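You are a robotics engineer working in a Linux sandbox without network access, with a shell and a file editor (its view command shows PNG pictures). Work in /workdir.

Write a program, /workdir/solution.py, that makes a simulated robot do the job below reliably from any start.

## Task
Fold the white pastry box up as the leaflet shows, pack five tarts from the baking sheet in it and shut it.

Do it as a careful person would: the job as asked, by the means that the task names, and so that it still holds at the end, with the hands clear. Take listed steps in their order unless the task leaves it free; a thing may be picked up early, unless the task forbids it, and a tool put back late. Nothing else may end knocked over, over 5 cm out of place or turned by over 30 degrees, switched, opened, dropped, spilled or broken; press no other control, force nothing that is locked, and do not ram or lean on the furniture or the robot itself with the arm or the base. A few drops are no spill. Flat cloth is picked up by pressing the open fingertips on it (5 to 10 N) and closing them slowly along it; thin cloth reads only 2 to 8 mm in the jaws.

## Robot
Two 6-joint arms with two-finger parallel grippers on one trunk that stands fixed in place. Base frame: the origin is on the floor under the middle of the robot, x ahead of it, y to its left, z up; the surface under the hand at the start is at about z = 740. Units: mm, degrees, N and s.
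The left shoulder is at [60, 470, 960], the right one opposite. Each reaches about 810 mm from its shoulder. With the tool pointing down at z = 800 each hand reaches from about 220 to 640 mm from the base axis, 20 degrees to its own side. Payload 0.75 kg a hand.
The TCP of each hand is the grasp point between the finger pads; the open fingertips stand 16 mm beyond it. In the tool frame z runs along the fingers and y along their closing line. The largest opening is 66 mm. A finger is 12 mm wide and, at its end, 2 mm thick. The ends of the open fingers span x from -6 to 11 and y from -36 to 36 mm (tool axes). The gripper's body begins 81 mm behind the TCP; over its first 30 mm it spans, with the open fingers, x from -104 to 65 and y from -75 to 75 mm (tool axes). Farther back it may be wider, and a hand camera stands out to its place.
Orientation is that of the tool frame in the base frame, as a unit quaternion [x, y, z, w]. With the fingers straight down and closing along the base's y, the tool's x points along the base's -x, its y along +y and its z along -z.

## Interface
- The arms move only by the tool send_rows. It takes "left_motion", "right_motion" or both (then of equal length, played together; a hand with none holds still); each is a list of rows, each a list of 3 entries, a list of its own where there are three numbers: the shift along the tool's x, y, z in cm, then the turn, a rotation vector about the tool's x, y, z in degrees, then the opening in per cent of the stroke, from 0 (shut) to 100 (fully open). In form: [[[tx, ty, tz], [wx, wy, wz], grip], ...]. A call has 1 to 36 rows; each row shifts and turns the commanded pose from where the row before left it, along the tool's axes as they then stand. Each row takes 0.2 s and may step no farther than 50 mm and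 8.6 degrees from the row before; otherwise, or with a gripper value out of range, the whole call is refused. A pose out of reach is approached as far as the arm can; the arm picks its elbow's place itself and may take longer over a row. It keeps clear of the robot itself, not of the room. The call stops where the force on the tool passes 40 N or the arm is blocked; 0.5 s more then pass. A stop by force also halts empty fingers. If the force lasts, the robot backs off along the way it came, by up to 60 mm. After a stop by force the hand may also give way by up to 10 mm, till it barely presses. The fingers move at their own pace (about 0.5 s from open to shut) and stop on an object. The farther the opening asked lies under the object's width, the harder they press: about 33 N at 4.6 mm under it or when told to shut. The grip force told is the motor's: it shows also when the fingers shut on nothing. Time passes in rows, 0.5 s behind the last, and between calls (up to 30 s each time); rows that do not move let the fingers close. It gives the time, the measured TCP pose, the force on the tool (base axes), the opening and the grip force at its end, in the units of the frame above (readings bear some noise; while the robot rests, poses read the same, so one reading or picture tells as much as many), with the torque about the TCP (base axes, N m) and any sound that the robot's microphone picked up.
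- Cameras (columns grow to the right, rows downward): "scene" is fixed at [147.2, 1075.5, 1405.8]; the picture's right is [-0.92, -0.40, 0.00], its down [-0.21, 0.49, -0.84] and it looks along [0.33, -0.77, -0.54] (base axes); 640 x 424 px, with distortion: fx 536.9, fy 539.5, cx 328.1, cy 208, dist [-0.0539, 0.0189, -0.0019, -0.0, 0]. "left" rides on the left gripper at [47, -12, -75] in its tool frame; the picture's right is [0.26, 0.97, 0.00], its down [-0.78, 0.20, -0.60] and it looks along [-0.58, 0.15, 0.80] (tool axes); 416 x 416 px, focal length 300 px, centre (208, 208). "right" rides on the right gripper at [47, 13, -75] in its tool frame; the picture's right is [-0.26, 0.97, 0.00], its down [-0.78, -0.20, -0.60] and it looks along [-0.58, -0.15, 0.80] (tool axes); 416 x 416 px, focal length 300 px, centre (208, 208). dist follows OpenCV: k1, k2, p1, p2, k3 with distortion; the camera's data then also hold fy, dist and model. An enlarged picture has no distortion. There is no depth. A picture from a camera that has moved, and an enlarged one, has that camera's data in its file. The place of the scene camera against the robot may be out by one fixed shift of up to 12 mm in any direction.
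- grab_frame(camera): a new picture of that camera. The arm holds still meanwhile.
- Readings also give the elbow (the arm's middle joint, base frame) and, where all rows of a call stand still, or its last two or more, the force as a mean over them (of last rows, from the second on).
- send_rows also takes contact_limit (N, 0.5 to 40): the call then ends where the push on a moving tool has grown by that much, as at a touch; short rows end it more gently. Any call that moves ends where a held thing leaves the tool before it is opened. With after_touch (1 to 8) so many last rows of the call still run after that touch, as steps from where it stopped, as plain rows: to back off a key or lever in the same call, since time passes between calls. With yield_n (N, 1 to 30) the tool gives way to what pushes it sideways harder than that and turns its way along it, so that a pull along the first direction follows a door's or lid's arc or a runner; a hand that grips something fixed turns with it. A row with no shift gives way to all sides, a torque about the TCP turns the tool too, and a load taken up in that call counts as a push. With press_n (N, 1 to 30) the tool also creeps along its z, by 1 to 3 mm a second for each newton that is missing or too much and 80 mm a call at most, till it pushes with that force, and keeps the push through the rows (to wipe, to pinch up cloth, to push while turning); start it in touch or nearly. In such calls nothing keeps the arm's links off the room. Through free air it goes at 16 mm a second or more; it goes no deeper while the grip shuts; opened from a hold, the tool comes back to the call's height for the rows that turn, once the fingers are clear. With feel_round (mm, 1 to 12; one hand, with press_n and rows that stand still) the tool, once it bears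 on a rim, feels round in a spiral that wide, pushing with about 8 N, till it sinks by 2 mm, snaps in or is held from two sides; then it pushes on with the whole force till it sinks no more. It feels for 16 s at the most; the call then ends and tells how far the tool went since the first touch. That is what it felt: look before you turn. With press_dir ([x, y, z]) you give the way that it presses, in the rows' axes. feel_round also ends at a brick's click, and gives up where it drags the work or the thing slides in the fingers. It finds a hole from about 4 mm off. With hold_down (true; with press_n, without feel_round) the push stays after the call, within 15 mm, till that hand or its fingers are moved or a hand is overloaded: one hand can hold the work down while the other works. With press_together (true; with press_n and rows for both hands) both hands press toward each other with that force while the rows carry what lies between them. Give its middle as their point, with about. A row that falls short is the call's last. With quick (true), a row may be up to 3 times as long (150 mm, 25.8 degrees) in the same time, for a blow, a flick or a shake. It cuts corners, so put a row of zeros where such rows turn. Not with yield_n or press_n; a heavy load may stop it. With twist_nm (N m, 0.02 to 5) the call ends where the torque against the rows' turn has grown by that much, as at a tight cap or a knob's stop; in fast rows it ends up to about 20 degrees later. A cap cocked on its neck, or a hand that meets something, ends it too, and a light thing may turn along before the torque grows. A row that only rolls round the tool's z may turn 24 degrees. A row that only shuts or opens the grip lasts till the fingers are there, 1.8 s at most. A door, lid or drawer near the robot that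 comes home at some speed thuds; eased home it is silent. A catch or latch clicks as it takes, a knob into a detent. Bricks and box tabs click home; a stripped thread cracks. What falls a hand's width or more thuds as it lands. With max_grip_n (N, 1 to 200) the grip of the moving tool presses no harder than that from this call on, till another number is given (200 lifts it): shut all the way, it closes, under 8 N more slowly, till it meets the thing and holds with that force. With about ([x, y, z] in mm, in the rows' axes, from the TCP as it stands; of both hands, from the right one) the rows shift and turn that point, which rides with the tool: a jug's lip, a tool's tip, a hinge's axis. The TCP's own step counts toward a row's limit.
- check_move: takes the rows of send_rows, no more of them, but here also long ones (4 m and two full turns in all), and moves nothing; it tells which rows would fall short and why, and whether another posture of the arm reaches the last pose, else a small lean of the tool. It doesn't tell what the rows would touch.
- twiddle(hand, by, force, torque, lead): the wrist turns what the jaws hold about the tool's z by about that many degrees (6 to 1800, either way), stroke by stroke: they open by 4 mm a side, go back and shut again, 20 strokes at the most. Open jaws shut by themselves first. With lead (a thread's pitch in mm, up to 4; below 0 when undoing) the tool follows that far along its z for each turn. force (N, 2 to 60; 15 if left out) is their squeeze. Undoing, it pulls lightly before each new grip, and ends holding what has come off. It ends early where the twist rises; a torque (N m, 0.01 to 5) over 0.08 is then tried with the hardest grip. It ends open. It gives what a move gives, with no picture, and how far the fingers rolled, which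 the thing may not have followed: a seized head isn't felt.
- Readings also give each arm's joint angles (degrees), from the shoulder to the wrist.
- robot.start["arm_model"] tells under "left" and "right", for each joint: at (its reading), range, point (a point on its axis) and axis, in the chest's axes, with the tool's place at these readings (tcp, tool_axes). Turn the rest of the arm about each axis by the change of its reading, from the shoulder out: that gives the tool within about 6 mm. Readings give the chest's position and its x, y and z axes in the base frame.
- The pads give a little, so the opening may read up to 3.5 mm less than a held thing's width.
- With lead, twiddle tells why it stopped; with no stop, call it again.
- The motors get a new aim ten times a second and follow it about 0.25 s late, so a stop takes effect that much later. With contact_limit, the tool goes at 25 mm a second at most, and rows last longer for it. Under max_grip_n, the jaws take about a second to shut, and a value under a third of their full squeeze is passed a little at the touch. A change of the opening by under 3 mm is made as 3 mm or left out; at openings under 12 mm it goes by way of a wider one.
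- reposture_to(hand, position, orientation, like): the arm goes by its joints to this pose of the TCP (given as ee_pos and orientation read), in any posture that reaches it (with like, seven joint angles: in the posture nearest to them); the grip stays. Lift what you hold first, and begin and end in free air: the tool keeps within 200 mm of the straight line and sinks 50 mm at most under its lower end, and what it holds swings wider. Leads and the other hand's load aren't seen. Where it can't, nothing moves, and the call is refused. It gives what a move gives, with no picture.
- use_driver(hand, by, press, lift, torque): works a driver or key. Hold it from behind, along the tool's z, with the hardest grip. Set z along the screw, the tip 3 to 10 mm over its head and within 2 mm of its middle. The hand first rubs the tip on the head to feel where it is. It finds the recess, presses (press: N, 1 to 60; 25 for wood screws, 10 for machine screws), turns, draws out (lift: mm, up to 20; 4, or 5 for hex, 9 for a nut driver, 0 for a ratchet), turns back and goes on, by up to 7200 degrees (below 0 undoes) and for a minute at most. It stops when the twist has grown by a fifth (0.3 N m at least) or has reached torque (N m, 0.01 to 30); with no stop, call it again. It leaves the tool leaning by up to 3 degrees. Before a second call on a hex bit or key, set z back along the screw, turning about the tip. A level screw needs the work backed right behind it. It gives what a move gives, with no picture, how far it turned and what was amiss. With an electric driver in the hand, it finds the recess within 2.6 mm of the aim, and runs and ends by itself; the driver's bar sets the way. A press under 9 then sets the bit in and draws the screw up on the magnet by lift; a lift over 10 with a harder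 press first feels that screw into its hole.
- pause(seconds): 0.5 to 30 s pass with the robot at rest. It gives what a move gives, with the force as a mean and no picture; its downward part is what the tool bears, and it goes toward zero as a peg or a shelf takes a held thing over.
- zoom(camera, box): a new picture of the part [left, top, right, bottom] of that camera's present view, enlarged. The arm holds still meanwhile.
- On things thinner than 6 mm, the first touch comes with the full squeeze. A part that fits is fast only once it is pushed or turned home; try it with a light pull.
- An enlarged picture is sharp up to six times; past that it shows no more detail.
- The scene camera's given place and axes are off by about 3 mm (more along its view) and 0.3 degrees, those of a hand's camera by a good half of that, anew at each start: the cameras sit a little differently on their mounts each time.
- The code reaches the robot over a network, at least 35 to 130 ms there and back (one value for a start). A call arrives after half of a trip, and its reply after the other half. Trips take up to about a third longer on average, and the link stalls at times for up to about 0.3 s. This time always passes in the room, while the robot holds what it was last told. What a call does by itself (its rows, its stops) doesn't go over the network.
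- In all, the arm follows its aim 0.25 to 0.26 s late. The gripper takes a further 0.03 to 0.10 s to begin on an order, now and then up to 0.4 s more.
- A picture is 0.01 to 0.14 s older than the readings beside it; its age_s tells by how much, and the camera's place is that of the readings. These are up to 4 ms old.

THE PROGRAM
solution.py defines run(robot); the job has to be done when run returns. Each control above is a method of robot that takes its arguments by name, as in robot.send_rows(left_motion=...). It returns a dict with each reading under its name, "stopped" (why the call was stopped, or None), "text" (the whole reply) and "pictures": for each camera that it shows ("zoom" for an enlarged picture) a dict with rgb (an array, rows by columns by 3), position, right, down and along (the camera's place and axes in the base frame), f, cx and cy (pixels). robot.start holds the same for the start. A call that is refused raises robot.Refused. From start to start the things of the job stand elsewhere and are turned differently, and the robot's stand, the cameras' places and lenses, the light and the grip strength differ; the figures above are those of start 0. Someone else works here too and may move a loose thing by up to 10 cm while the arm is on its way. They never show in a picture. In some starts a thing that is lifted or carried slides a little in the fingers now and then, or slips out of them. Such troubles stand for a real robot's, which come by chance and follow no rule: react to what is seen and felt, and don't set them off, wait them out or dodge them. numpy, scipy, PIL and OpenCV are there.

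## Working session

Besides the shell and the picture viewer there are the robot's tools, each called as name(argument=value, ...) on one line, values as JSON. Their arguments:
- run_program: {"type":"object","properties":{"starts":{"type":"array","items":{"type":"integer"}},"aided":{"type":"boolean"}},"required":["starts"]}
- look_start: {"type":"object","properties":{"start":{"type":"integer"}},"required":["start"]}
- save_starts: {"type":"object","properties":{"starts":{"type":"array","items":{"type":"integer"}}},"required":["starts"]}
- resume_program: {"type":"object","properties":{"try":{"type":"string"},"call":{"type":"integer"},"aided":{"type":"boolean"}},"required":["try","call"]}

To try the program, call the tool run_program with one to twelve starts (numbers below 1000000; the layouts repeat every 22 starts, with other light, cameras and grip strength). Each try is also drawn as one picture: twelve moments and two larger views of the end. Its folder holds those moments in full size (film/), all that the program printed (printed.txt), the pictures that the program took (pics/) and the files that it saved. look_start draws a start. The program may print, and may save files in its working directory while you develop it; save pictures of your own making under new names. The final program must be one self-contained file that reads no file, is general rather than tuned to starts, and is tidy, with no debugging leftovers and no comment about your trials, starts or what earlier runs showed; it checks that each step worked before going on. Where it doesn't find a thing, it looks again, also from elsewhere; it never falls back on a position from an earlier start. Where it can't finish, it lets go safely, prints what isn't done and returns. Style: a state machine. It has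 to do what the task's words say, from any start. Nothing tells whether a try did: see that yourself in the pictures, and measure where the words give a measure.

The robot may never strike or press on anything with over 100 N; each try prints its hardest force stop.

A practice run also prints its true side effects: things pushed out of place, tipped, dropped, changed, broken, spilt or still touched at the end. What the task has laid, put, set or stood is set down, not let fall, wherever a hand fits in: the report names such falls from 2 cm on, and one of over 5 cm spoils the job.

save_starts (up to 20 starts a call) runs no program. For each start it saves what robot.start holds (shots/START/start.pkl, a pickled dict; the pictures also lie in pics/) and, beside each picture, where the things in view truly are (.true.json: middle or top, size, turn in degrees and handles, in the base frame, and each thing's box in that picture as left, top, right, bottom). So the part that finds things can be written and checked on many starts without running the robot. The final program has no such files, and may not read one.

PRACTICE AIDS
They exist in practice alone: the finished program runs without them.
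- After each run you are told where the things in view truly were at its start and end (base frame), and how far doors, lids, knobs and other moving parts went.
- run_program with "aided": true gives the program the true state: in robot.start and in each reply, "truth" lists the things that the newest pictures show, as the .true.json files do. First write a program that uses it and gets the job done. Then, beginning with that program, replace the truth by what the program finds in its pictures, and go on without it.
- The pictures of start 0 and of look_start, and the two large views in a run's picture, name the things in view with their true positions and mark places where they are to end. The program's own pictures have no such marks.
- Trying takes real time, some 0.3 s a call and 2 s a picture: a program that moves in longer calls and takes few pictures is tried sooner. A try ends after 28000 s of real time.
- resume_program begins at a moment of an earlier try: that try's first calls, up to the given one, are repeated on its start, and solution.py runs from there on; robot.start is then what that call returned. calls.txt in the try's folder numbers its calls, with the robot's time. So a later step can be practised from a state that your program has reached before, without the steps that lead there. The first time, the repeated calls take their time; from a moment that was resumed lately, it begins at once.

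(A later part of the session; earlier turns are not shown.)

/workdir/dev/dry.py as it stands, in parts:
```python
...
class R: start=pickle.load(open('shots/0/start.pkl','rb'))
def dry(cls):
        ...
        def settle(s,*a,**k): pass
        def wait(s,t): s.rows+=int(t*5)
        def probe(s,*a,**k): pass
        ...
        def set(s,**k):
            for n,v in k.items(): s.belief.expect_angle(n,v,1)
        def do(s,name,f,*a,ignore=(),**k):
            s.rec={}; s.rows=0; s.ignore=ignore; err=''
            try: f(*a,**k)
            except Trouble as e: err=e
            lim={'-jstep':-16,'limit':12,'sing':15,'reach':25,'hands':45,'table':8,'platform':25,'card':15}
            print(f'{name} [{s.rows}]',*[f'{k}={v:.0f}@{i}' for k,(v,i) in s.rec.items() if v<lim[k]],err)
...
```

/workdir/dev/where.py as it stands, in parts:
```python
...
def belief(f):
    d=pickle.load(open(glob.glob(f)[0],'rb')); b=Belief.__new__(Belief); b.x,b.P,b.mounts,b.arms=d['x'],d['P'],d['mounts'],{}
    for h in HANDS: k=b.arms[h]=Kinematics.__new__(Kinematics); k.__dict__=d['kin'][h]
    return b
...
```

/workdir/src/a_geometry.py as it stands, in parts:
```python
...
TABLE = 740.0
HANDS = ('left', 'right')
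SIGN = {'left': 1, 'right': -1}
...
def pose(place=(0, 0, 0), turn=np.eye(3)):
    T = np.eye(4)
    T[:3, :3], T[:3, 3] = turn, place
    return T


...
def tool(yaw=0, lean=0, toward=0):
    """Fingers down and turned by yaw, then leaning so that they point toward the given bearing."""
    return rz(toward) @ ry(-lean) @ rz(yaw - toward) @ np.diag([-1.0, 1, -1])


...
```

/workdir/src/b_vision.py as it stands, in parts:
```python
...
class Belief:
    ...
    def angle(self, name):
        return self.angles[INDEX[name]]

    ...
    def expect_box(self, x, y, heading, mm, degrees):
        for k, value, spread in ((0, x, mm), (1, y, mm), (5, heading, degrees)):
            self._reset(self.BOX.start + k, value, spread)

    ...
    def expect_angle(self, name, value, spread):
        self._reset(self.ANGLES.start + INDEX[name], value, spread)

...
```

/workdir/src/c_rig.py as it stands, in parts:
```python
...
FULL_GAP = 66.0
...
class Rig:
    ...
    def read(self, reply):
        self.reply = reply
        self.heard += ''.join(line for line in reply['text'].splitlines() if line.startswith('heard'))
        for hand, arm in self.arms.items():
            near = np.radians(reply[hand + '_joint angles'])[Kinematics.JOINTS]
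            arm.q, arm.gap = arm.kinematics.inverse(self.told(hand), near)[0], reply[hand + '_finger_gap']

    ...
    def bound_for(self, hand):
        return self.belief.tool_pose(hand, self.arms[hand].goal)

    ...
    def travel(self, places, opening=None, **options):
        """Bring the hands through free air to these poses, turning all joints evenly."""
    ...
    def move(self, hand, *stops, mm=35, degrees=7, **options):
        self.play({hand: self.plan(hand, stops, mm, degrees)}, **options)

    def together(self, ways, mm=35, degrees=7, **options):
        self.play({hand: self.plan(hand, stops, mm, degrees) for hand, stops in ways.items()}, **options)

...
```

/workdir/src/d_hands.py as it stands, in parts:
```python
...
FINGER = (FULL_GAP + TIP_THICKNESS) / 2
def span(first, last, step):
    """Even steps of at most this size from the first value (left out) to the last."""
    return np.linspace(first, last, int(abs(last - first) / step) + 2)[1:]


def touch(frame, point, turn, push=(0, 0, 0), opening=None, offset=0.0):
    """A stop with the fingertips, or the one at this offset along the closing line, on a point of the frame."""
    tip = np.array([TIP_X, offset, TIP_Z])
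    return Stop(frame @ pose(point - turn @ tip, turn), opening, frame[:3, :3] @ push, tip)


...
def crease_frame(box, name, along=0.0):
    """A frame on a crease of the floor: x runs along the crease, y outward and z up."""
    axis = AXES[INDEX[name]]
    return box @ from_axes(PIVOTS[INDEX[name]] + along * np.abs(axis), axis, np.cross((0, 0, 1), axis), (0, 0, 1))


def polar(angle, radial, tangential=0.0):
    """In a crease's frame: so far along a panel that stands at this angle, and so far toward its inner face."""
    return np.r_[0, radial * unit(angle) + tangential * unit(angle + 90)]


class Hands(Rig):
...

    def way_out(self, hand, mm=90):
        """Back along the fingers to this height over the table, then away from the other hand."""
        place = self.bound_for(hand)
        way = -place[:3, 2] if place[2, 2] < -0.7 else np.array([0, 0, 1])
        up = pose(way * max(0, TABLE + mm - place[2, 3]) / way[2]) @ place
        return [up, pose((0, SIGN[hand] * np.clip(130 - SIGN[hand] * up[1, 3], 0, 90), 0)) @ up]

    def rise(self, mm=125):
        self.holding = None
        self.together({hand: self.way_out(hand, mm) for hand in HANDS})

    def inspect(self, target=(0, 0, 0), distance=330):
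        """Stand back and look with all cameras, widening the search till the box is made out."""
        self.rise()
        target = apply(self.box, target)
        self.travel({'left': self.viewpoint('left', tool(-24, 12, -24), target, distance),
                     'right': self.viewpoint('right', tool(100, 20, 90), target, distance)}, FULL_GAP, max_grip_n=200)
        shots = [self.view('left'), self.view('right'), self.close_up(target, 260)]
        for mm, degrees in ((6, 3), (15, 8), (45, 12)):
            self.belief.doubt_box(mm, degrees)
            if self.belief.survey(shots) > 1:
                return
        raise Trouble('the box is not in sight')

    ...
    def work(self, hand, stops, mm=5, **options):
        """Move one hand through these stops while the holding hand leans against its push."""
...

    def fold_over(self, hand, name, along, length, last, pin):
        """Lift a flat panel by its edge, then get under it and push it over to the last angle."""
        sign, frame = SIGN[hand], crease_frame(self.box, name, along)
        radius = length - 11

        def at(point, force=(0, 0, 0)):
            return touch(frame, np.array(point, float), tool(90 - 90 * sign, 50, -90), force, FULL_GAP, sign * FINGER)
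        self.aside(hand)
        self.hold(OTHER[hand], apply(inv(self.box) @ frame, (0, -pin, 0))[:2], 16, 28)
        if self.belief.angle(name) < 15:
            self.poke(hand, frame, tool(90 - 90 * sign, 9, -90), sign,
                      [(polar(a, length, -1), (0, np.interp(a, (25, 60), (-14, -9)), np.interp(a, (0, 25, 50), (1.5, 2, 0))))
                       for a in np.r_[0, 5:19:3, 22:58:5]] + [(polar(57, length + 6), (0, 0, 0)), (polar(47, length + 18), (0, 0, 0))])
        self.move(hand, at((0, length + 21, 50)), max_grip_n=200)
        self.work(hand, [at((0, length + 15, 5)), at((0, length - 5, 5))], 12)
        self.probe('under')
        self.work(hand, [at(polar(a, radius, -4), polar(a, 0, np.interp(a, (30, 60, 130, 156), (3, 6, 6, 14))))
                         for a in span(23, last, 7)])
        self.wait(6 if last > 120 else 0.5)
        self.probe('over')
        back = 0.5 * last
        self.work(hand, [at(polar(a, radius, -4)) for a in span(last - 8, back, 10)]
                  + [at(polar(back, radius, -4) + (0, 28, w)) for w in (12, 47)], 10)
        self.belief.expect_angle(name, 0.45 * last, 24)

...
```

View /workdir/dev/v.png

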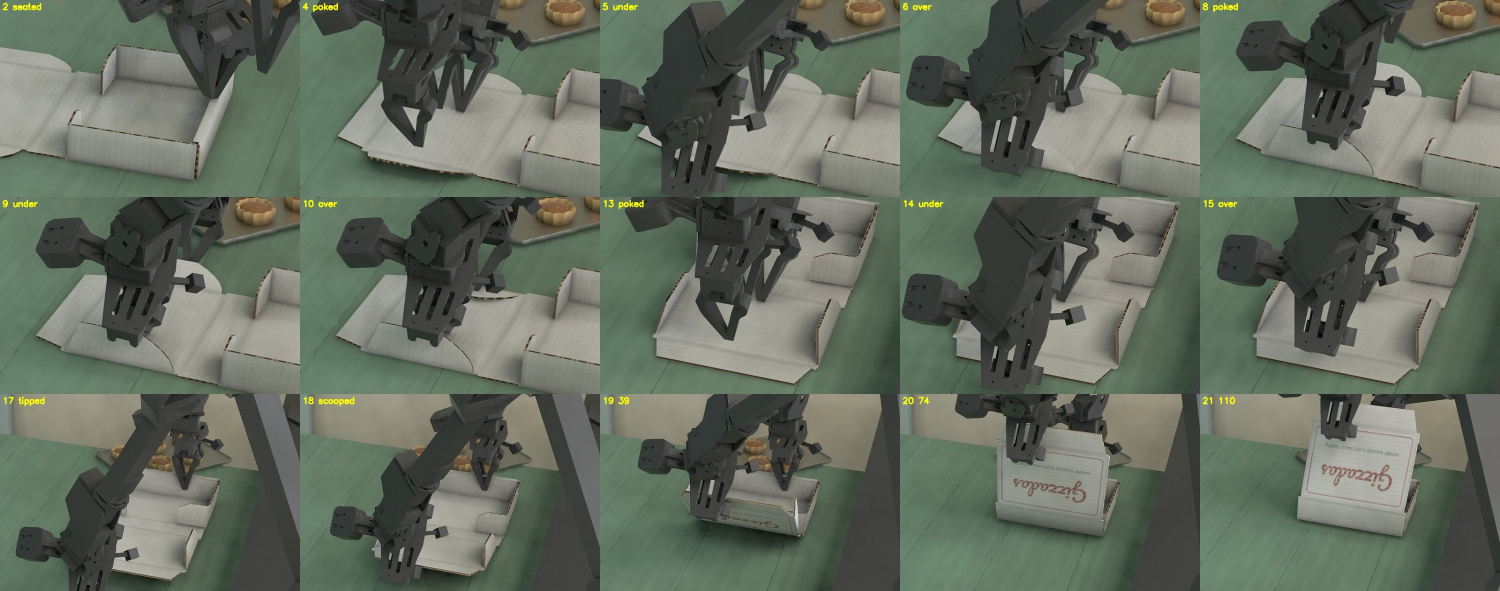

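```bash
cd /workdir; python - <<'E'
s=open('src/d_hands.py').read()
s=s.replace("def fold_over(self, hand, name, along, length, last, pin):","def fold_over(self, hand, name, along, length, last, pin, lean=28, press=16, force=14):")
s=s.replace("(0, -pin, 0))[:2], 16, 28)","(0, -pin, 0))[:2], press, lean)").replace("(3, 6, 6, 14)","(3, 6, 6, force)")
i=s.index("    def way_out("); j=s.index("    def inspect(")
s=s[:i]+'''    def way_out(self, hand, mm=90):
        """Ease off, go back along the fingers to this height over the table, then away from the other hand."""
        place = self.bound_for(hand)
        clear = pose((0, 0, 6)) @ place
        way = -place[:3, 2] if place[2, 2] < -0.7 else np.array([0, 0, 1])
        up = pose(way * max(0, TABLE + mm - clear[2, 3]) / way[2]) @ clear
        return [place, clear, up, pose((0, SIGN[hand] * np.clip(130 - SIGN[hand] * up[1, 3], 0, 90), 0)) @ up]

    def rise(self):
        self.holding = None
        mm = 225 if self.belief.angle('back') > 25 else 125
        self.together({hand: self.way_out(hand, mm) for hand in HANDS})

'''+s[j:]
s+='''
    def shut_lid(self):
        """Bring the lid down with one finger; with the other behind the back wall, have the flap pushed in."""
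        box = self.box

        def lid(back, bend, lean, push=(0, 0, 0), off=0):
            point = polar(back, 45.5) + polar(back + bend, 53, -1.5 - off)
            return touch(crease_frame(box, 'back', -10), point, tool(0, lean, -90), push, FULL_GAP, -FINGER)

        def front(u, w, lean, push=0):
            return touch(box, np.array([u, -10, w]), tool(-90, lean, 0), (push, 0, 0), 0)
        back, bend = self.belief.angle('back'), self.belief.angle('lid')
        first = lid(back, bend, 60, off=25)
        self.travel({'left': pose((0, 50, 110)) @ first.place, 'right': front(-95, 110, 45).place}, max_grip_n=200)
        self.together({'left': [first], 'right': [front(-88, 30, 45)]})
        self.settle(*HANDS)
        self.move('right', front(-78, 30, 45), mm=4)
        way = [(a, np.interp(a, (back, 90), (bend, 32)), 60, 3 * (a - back) / (90 - back)) for a in span(back, 90, 5)]
        way += [(90, b, np.interp(b, (32, 66), (58, 37)), 6) for b in span(32, 66, 4)]
        self.holding = 'right'
        for part in np.array_split(way, 4):
            self.work('left', [lid(a, b, lean, polar(a + b + 100, push)) for a, b, lean, push in part], 8)
            self.probe(f'{part[-1]}')
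        self.holding = None
        self.together({'left': [lid(90, 66, 37, (0, 0, -4))], 'right': [front(-110, 34, 45), front(-115, 52, 22)]}, 10)
        self.settle('right')
        self.probe('ready')
        for u, push in ((-95, 0), (-80, 2), (-70, 5), (-62, 7), (-56, 8)):
            self.together({'left': [lid(90, 66, 37, (0, -push, -4))], 'right': [front(u, 51, 22, push)]}, 4)
            self.probe(f'{u}')
        for b, u in ((72, -60), (78, -64), (85, -66)):
            self.together({'left': [lid(90, b, np.interp(b, (66, 90), (37, 20)), (0, -7, -6))], 'right': [front(u, 51, 22, 7)]}, 3)
            self.probe(f'{b}')
        self.together({'left': [lid(90, 86, 22, (0, 0, -6))], 'right': [front(-68, 52, 22), front(-100, 70, 22)]}, 8)
        self.probe('clear')
        self.move('left', lid(90, 90, 20, (0, 0, -16)), mm=3)
        self.wait(6)
        self.probe('home')
        self.move('left', lid(90, 90, 20), lid(90, 90, 20, off=8), pose((0, 25, 50)) @ lid(90, 90, 20).place, mm=8)
        self.probe('free')
        for name in ('back', 'lid', 'flap'):
            self.belief.expect_angle(name, 85, 6)
'''
open('src/d_hands.py','w').write(s)
E
cat > dev/d1.py <<'E'
exec(open('dev/dry.py').read())
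T=('floor','front','top','inner','sideR','earFR')
for pin,lean in ((60,36),(60,42),(70,38)):
    g=dry(Hands); g.belief.expect_box(370,-115,90,1,1); g.inspect()
    g.set(sideL=90,sideR=90,earFL=90,earFR=90,earBL=90,earBR=90,front=90,top=90,inner=90,wingL=100,wingR=100)
    g.do('flap',g.fold_over,'left','flap',0,37.2,88,pin,lean,ignore=('flap','lid')); g.set(flap=48); g.do('look',g.inspect,(130,0,0))
g.do('raise',g.raise_lid,183,110,ignore=T+('lid','flap')); g.set(back=50,lid=14); g.do('look',g.inspect,(60,0,60))
g.do('shut',g.shut_lid,ignore=('lid','flap','back','wingL','wingR','front','top','inner'))
E
python dev/d1.py
```

```text
flap [124] -jstep=-16@89l hands=1@83b[196 -9 124]l[ -7 -63 -59]r[-25 68 -81] card=14@29rearBL 
look [28] card=13@1rlid 
flap [125] -jstep=-16@90l sing=15@30r[56. 51. 80. 57. 15.  5.] hands=4@82b[192 30 122]l[ 32 -67 -59]r[ 11 75 -81] card=9@30rearBL 
look [29] sing=15@1r[56. 51. 80. 57. 15.  5.] card=9@1rearBL 
flap [125] -jstep=-16@90l hands=6@81b[190 28 123]l[ 30 -68 -61]r[ 11 75 -81] card=11@30rearBL 
look [28] card=11@1rearBL 
raise [120] hands=27@76b[-34 -3 229]l[ 29 -57 10]r[ -36  36 -195] card=6@35rearFL 
look [23] card=12@1rfront 
shut [140] 
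```

```bash
cd /workdir; ls; ls src dev; wc -l src/*
```

```text
__pycache__
dev
pics
runs
shots
solution.py
src
start0
dev:
a1.py
a2.py
a3.py
a4.py
a5.py
a6.py
a7.py
b.sh
cal1.pkl
calib.py
d1.py
d2.py
d3.py
dry.py
e1.py
e10.py
e11.py
e12.py
e13.py
e14.py
e15.py
e16.py
e17.py
e18.py
e19.py
e2.py
e20.py
e21.py
e22.py
e23.py
e24.py
e25.py
e26.py
e3.py
e4.py
e5.py
e6.py
e7.py
e8.py
e9.py
fold.py
geo.py
h.py
k0.py
lay.pkl
lay.py
lay2.py
leaf.png
m0.png
m1.png
m1.py
mont.py
old_moves.py
sheet.py
stitch.py
sv.py
tele.py
top.png
top.py
top2.py
top_raw.png
v.png
v0.py
where.py

src:
a_geometry.py
b_vision.py
c_rig.py
d_hands.py
  245 src/a_geometry.py
  316 src/b_vision.py
  186 src/c_rig.py
  371 src/d_hands.py
 1118 total
```

```bash
cd /workdir; cat src/a_geometry.py src/c_rig.py
```

```text
"""Fold the pastry box, pack five tarts in it and shut it.

Lengths are in mm and crease angles in degrees. The box frame lies in the middle of the floor panel:
u points to the lid, v to the left, w up.
"""
import cv2
import numpy as np
from scipy.spatial.transform import Rotation

TABLE = 740.0
HANDS = ('left', 'right')
SIGN = {'left': 1, 'right': -1}
OTHER = {'left': 'right', 'right': 'left'}


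# ---------------------------------------------------------------- geometry

def unit(degrees):
    return np.array([np.cos(np.radians(degrees)), np.sin(np.radians(degrees))])


def bearing(vector):
    return np.degrees(np.arctan2(vector[1], vector[0]))


def wrapped(degrees):
    return (degrees + 180) % 360 - 180


def rot(vector):
    return Rotation.from_rotvec(vector).as_matrix()


def rotvec(matrix):
    return Rotation.from_matrix(matrix).as_rotvec()


def rx(degrees):
    return rot([np.radians(degrees), 0, 0])


def ry(degrees):
    return rot([0, np.radians(degrees), 0])


def rz(degrees):
    return rot([0, 0, np.radians(degrees)])


def pose(place=(0, 0, 0), turn=np.eye(3)):
    T = np.eye(4)
    T[:3, :3], T[:3, 3] = turn, place
    return T


def inv(T):
    return pose(-T[:3, :3].T @ T[:3, 3], T[:3, :3].T)


def apply(T, points):
    return np.asarray(points, float) @ T[:3, :3].T + T[:3, 3]


def from_twist(x):
    return pose(x[:3], rot(x[3:6]))


def to_twist(T):
    return np.r_[T[:3, 3], rotvec(T[:3, :3])]


def from_axes(place, x, y, z):
    return pose(place, Rotation.from_matrix(np.array([x, y, z], float).T).as_matrix())


def tool(yaw=0, lean=0, toward=0):
    """Fingers down and turned by yaw, then leaning so that they point toward the given bearing."""
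    return rz(toward) @ ry(-lean) @ rz(yaw - toward) @ np.diag([-1.0, 1, -1])


def between(A, B, mm, degrees, least=1):
    """Even steps from pose A (left out) to pose B."""
    shift, turn = B[:3, 3] - A[:3, 3], rotvec(A[:3, :3].T @ B[:3, :3])
    n = int(np.ceil(max(1, least, np.linalg.norm(shift) / mm, np.degrees(np.linalg.norm(turn)) / degrees)))
    return [pose(A[:3, 3] + shift * k / n, A[:3, :3] @ rot(turn * k / n)) for k in range(1, n + 1)]


class Kinematics:
    """One arm's joints, as its motors read them."""
    JOINTS = [0, 1, 3, 4, 5, 6]

    def __init__(self, model, chest):
        self.home = np.radians(model['at'])[self.JOINTS]
        self.limits = np.radians(model['range'])[self.JOINTS]
        self.points = np.array(model['point'])[self.JOINTS] + chest
        axes = np.array(model['axis'])[self.JOINTS]
        self.axes = axes / np.linalg.norm(axes, axis=1)[:, None]
        self.tcp = from_axes(np.array(model['tcp']) + chest, *model['tool_axes'])

    def chain(self, q):
        """The tool's pose, with each joint's place and axis."""
        T, points, axes = np.eye(4), [], []
        for point, axis, R in zip(self.points, self.axes, rot(self.axes * (q - self.home)[:, None])):
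            points.append(apply(T, point))
            axes.append(T[:3, :3] @ axis)
            T = T @ pose(point - R @ point, R)
        return T @ self.tcp, np.array(points), np.array(axes)

    def forward(self, q):
        return self.chain(q)[0]

    def jacobian(self, q):
        T, points, axes = self.chain(q)
        return T, np.vstack([np.cross(axes, T[:3, 3] - points).T, axes.T])

    def inverse(self, goal, q):
        """The joint angles nearest to q that reach the goal, and by how much they miss it."""
        weight = np.array([1, 1, 1, 200, 200, 200.0])
        for _ in range(30):
            T, J = self.jacobian(q)
            miss = np.r_[goal[:3, 3] - T[:3, 3], rotvec(goal[:3, :3] @ T[:3, :3].T)] * weight
            if np.linalg.norm(miss) < 0.03:
                break
            J = J * weight[:, None]
            step = np.linalg.solve(J.T @ J + 25 * np.eye(6), J.T @ miss)
            q = np.clip(q + step * min(1, 0.4 / np.abs(step).max()), *self.limits.T)
        return q, np.linalg.norm(miss)


# ---------------------------------------------------------------- the blank

def mirrored(outline):
    return [(u, -v) for u, v in outline[::-1]]


def whole(half):
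    return half + mirrored(half)


HALF_CARD = 1.5
SIDE = [(71, 99), (71, 144), (-71, 144), (-71, 99)]
FRONT_EAR = [(-71, 102.3), (-71, 142.4), (-109.5, 142.4), (-129.3, 132.4), (-129.3, 102.3)]
BACK_EAR = [(71, 142.4), (71, 102.3), (123.5, 102.3), (123.5, 132.4), (103.5, 142.4)]
WING = [(250.2, 94.5), (236.4, 131.2), (166.7, 131.2), (152, 124), (140.5, 116.5), (132.4, 109), (127.5, 101),
        (125.7, 94.5)]
INNER = [(-126, 96.5), (-168.8, 93.7), (-168.8, 71.5), (-171.8, 70), (-171.8, 38.7), (-168.8, 37)]
SLOT = [(-69.5, 36.3), (-69.5, 72.8), (-65, 72.8), (-65, 36.3)]
# name: the panel it hangs on, a point of its crease, the crease's axis, its outline in the flat blank
PANELS = {
    'floor': (None, (0, 0), (1, 0), whole([(74, 99), (-74, 99)])),
    'sideL': ('floor', (0, 99), (1, 0), SIDE),
    'sideR': ('floor', (0, -99), (-1, 0), mirrored(SIDE)),
    'earFL': ('sideL', (-71, 0), (0, 1), FRONT_EAR),
    'earFR': ('sideR', (-71, 0), (0, 1), mirrored(FRONT_EAR)),
    'earBL': ('sideL', (71, 0), (0, -1), BACK_EAR),
    'earBR': ('sideR', (71, 0), (0, -1), mirrored(BACK_EAR)),
    'front': ('floor', (-74, 0), (0, 1), whole([(-74, 100.5), (-119, 100.5)])),
    'top': ('front', (-119, 0), (0, 1), whole([(-119, 96.5), (-126, 96.5)])),
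    'inner': ('top', (-126, 0), (0, 1), whole(INNER)),
    'back': ('floor', (74, 0), (0, -1), whole([(119.5, 99.2), (74, 99.2)])),
    'lid': ('back', (119.5, 0), (0, -1), whole([(257, 94.5), (119.5, 94.5)])),
    'flap': ('lid', (257, 0), (0, -1), whole([(294.2, 77.6), (257, 89)])),
    'wingL': ('lid', (0, 94.5), (1, 0), WING),
    'wingR': ('lid', (0, -94.5), (-1, 0), mirrored(WING)),
}
INDEX = {name: i for i, name in enumerate(PANELS)}
PARENT = [INDEX.get(panel[0], -1) for panel in PANELS.values()]
PIVOTS = np.array([panel[1] + (0,) for panel in PANELS.values()], float)
AXES = np.array([panel[2] + (0,) for panel in PANELS.values()], float)
MASK_ORIGIN = (180, 150)


def blank_tables():
    """Which creases carry each panel, each panel's mask, and samples of all outlines.

    A sample holds its panel, its place, its tangent, its outward normal and the panel across a crease (or -1).
    """
    carried = np.zeros((len(PANELS), len(PANELS)), bool)
    masks = np.zeros((len(PANELS), 300, 480), np.uint8)
    for i, panel in enumerate(PANELS.values()):
        cv2.fillPoly(masks[i], [np.int32((np.array(panel[3]) + MASK_ORIGIN) * 16)], 1, shift=4)
        if i:
            carried[i] = carried[PARENT[i]]
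            carried[i, i] = True
    samples = []
    for i, panel in enumerate(PANELS.values()):
        joined = [j for j in range(len(PANELS)) if PARENT[j] == i or PARENT[i] == j]
        for loop in [panel[3]] + ([] if i else [SLOT, mirrored(SLOT)]):
            for a, b in zip(np.array(loop, float), np.roll(loop, -1, 0)):
                length = np.linalg.norm(b - a)
                tangent, count = (b - a) / length, int(length / 4)
                outward = np.array([tangent[1], -tangent[0]])
                for k in range(count):
                    place = a + (b - a) * (k + 0.5) / count
                    col, row = np.round(place + 1.2 * outward + MASK_ORIGIN).astype(int)
                    across = [j for j in joined if masks[j, row, col]] + [-1]
                    samples.append([i, *place, *tangent, *outward, across[0]])
    return carried, masks, np.array(samples)


CARRIED, MASKS, SAMPLES = blank_tables()


def panel_frames(angles):
    """Each panel's move from the flat blank to its folded place, in the box frame."""
    turns = rot(AXES * np.radians(angles)[:, None])
    frames = [np.eye(4)]
    for i in range(1, len(PANELS)):
        frames.append(frames[PARENT[i]] @ pose(PIVOTS[i] - turns[i] @ PIVOTS[i], turns[i]))
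    return np.array(frames)


def hidden(frames, eye, points, owners):
    """Which points some panel other than their own hides from the eye."""
    result = np.zeros(len(points), bool)
    for i, frame in enumerate(frames):
        local, e = apply(inv(frame), points), apply(inv(frame), eye)
        for w in (-1.2, 1.2):
            t = (w - local[:, 2]) / (e[2] - local[:, 2] + 1e-9)
            hit = local[:, :2] + t[:, None] * (e[:2] - local[:, :2]) + MASK_ORIGIN
            near = (t > 0.006) & (t < 1) & (owners != i) & (hit > 0).all(1) & (hit < (479, 299)).all(1)
            col, row = np.round(hit[near]).astype(int).T
            result[near] |= MASKS[i, row, col] > 0
    return result


def visible_edges(angles, eye):
    """Outline samples that the eye sees: panel, place, tangent, outward normal, and whether the edge is cut."""
    frames = panel_frames(angles)
    panel, across = SAMPLES[:, 0].astype(int), SAMPLES[:, 7].astype(int)
    height = np.einsum('ki,ki->k', frames[:, :3, 2], eye - frames[:, :3, 3])
    face = np.sign(height)
    crease, bend = across >= 0, angles[np.maximum(panel, across)]
    shared = crease & (face[panel] == face[across])
    inset = shared * face[panel] * HALF_CARD * np.tan(np.radians(np.clip(bend, -90, 90)) / 2)
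    flat = np.c_[SAMPLES[:, 1:3] - SAMPLES[:, 5:7] * inset[:, None], face[panel] * HALF_CARD]
    R = frames[panel, :3, :3]
    points = np.einsum('nij,nj->ni', R, flat) + frames[panel, :3, 3]
    keep = ~crease | ((np.abs(bend) > 35) & (~shared | (panel > across)))
    keep &= np.abs(height[panel]) > 0.1 * np.linalg.norm(eye - points, axis=1)
    keep[keep] = ~hidden(frames, eye, points[keep], panel[keep])
    tangent = np.einsum('nij,nj->ni', R[:, :, :2], SAMPLES[:, 3:5])
    outward = np.einsum('nij,nj->ni', R[:, :, :2], SAMPLES[:, 5:7])
    return panel[keep], points[keep], tangent[keep], outward[keep], ~crease[keep]


# ---------------------------------------------------------------- moving and looking

FULL_GAP = 66.0
TIP_X, TIP_Z, TIP_THICKNESS = 2.0, 16.0, 2.5
TIP = np.array([TIP_X, 0, TIP_Z])
FIRM = 12.0


class Trouble(Exception):
    """A step cannot go on as planned."""


class Arm:
    """What one arm was last told, and where its motors stand.

    The joints are soft: each lags by a sag and by a drag against its last motion, and both grow with the lever
    that the hand's weight has on it.
    """
    SAG, SAG_PER_MM = np.radians([-0.05, 0.65, -0.23, 0.05, 0, -0.1]), np.radians([0, 39, 5, 50, 41, 0]) / 1e4
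    DRAG, DRAG_PER_MM = np.radians([0.13, -0.16, 0.06, 0.17, 0.17, 0.13]), np.radians([0, 22, 13, 0, 0, 0]) / 1e4
    STIFFNESS = 1000 * np.array([75, 265, 240, 60, 50, 15.0])

    def __init__(self, kinematics):
        self.kinematics, self.q = kinematics, kinematics.home.copy()
        self.opening = self.gap = FULL_GAP
        self.restart(kinematics.tcp)

    def restart(self, aim):
        self.aim, self.goal, self.led = aim, self.q, self.q
        self.slack, self.trim, self.wrench = np.zeros(6), np.zeros(6), np.zeros(6)

    def row_to(self, q, wrench, opening):
        """The row that brings the joints to q while the tool exerts this force and moment."""
        T, J = self.kinematics.jacobian(q)
        lever = J.T @ np.r_[0, 0, 1, np.cross(-100 * T[:3, 2], (0, 0, 1))]
        self.trim = self.trim * np.exp(-np.abs(q - self.goal).max() / 1.5)
        led = q + J.T @ wrench / self.STIFFNESS + self.trim
        if max(wrench[2], self.wrench[2]) > -FIRM:
            self.slack = np.clip(self.slack + (led - self.led) / np.radians(0.12), -1, 1)
        drag = np.maximum(self.DRAG + self.DRAG_PER_MM * np.abs(lever), 0)
        aim = self.kinematics.forward(led + self.SAG + self.SAG_PER_MM * lever + self.slack * drag)
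        step = to_twist(inv(self.aim) @ aim)
        step /= max(1, np.linalg.norm(step[:3]) / 49, np.degrees(np.linalg.norm(step[3:])) / 8.5)
        self.goal, self.led, self.aim, self.wrench, self.opening = q, led, self.aim @ from_twist(step), wrench, opening
        return [(step[:3] / 10).tolist(), np.degrees(step[3:]).tolist(), float(100 * opening / FULL_GAP)]


class Stop:
    """A point of a hand's way: the tool's pose, its opening, and the push that it exerts at a point of the tool."""

    def __init__(self, place, opening=None, push=(0, 0, 0), at=TIP, moment=(0, 0, 0)):
        self.place, self.opening = place, opening
        self.wrench = np.r_[push, np.cross(place[:3, :3] @ at, push) + moment]


class Rig:
    """The robot, moved in true poses: the belief's calibration turns them into the motors' terms."""

    def __init__(self, robot):
        self.robot, self.belief = robot, Belief(robot.start)
        self.arms = {hand: Arm(self.belief.arms[hand]) for hand in HANDS}
        self.reply, self.heard, self.scene = robot.start, '', View('scene', robot.start['pictures']['scene'])

    def told(self, hand):
        return pose(self.reply[hand + '_ee_pos'], Rotation.from_quat(self.reply[hand + '_orientation']).as_matrix())

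    def read(self, reply):
        self.reply = reply
        self.heard += ''.join(line for line in reply['text'].splitlines() if line.startswith('heard'))
        for hand, arm in self.arms.items():
            near = np.radians(reply[hand + '_joint angles'])[Kinematics.JOINTS]
            arm.q, arm.gap = arm.kinematics.inverse(self.told(hand), near)[0], reply[hand + '_finger_gap']

    def at(self, hand):
        return self.belief.tool_pose(hand, self.arms[hand].q)

    def bound_for(self, hand):
        return self.belief.tool_pose(hand, self.arms[hand].goal)

    def posture(self, hand, place):
        """The joint angles for a pose, with the wrist the usual way round."""
        here = place[:2, 3] - (60, 470 * SIGN[hand])
        for forearm, roll in ((0, 0), (0, 120), (0, -120), (70, -60), (-70, 60), (70, 90), (-70, -90)):
            q, miss = self.belief.joints_for(hand, place, np.radians([-bearing(here), 30, 90, forearm, 55, roll]))
            if miss < 2 and q[4] > 0:
                return q
        raise Trouble(f'the {hand} hand does not reach {place[:3, 3].round()}')

    def swing(self, hand, place):
        """Let the robot find its way through free air. This also fixes the commanded pose, which rows only add to."""
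        arm, q = self.arms[hand], self.posture(hand, place)
        aim = arm.kinematics.forward(q)
        self.read(self.robot.reposture_to(hand=hand, position=aim[:3, 3].tolist(),
                                          orientation=Rotation.from_matrix(aim[:3, :3]).as_quat().tolist(),
                                          like=np.insert(np.degrees(q), 2, 0).tolist()))
        arm.restart(aim)

    def travel(self, places, opening=None, **options):
        """Bring the hands through free air to these poses, turning all joints evenly."""
        plans = {}
        for hand, place in places.items():
            arm, end = self.arms[hand], self.posture(hand, place)
            way = [arm.kinematics.forward(q) for q in np.linspace(arm.goal, end, 9)]
            count = 8 * max(len(between(a, b, 0.42, 0.075)) for a, b in zip(way, way[1:])) // 100 + 1
            plans[hand] = [(q, np.zeros(6), arm.opening if opening is None else opening)
                           for q in np.linspace(arm.goal, end, count + 1)[1:]]
        self.play(plans, **options)

    def plan(self, hand, stops, mm=35, degrees=7):
        """Joint angles, wrench and opening for each row of the way through these stops."""
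        arm = self.arms[hand]
        rows, q, place, wrench, opening = [], arm.goal, self.bound_for(hand), arm.wrench, arm.opening
        for stop in stops:
            stop = stop if isinstance(stop, Stop) else Stop(stop)
            change, widen = stop.wrench - wrench, 0 if stop.opening is None else stop.opening - opening
            steps = between(place, stop.place, mm, degrees, np.linalg.norm(change[:3]) / 3)
            for k, step in enumerate(steps, 1):
                q, miss = self.belief.joints_for(hand, step, q)
                if miss > 2:
                    raise Trouble(f'the {hand} hand does not reach {step[:3, 3].round()}')
                rows.append((q, wrench + change * k / len(steps), opening + widen * k / len(steps)))
            place, wrench, opening = stop.place, stop.wrench, opening + widen
        return rows

    def play(self, plans, **options):
        """Play the hands' plans together; a shorter one waits at its end."""
        length = max(map(len, plans.values()))
        for first in range(0, length, 36):
            motions = {hand + '_motion': [self.arms[hand].row_to(*rows[min(k, len(rows) - 1)])
                                          for k in range(first, min(first + 36, length))]
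                       for hand, rows in plans.items()}
            self.read(self.robot.send_rows(**motions, **options))
            if self.reply['stopped']:
                for hand, arm in self.arms.items():
                    arm.restart(self.told(hand))
                raise Trouble(f"a move was stopped: {self.reply['stopped']}")

    def move(self, hand, *stops, mm=35, degrees=7, **options):
        self.play({hand: self.plan(hand, stops, mm, degrees)}, **options)

    def together(self, ways, mm=35, degrees=7, **options):
        self.play({hand: self.plan(hand, stops, mm, degrees) for hand, stops in ways.items()}, **options)

    def settle(self, *hands, mm=1.5):
        """In free air: correct the aim till the fingertips are this near to their goal."""
        for _ in range(3):
            off = {hand: self.arms[hand] for hand in hands
                   if np.linalg.norm(apply(self.at(hand), TIP) - apply(self.bound_for(hand), TIP)) > mm}
            if not off:
                return
            for arm in off.values():
                arm.trim = arm.trim + 0.7 * np.clip(arm.goal - arm.q, -0.03, 0.03)
            self.play({hand: [(arm.goal, arm.wrench, arm.opening)] for hand, arm in off.items()})

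    def grip(self, hands, opening, rows=1, **options):
        self.play({hand: [(self.arms[hand].goal, self.arms[hand].wrench, opening)] * rows for hand in hands}, **options)

    def wait(self, seconds):
        self.read(self.robot.pause(seconds=seconds))

    def view(self, camera):
        view = View(camera, self.robot.grab_frame(camera=camera)['pictures'][camera])
        if camera not in HANDS:
            return view, None
        arm = self.arms[camera]
        return view, arm.kinematics.inverse(view.told @ inv(self.belief.mounts[camera]), arm.q)[0]

    def close_up(self, target, radius):
        """An enlarged picture from the scene camera of a ball round this point."""
        place = apply(inv(self.belief.camera_pose(self.scene, None)), target)
        half = radius * self.scene.focal[0] / place[2] * self.scene.size / self.scene.size[0]
        middle = np.clip(self.scene.pixels(place), half, self.scene.size - half)
        reply = self.robot.zoom(camera='scene', box=np.r_[middle - half, middle + half].astype(int).tolist())
        return View('scene', reply['pictures']['zoom']), None

    def look(self, camera):
        """Take a picture and learn from it. Tells whether the box was made out."""
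        return self.belief.survey([self.view(camera)]) > 0

    def viewpoint(self, hand, turn, target, distance):
        """The tool pose from which the hand's camera has the target over the fingertips."""
        mount = self.belief.mounts[hand]
        ray = mount[:3, :3] @ np.array([0, -0.2, 1])
        return pose(target - turn @ (mount[:3, 3] + distance * ray / np.linalg.norm(ray)), turn)
```

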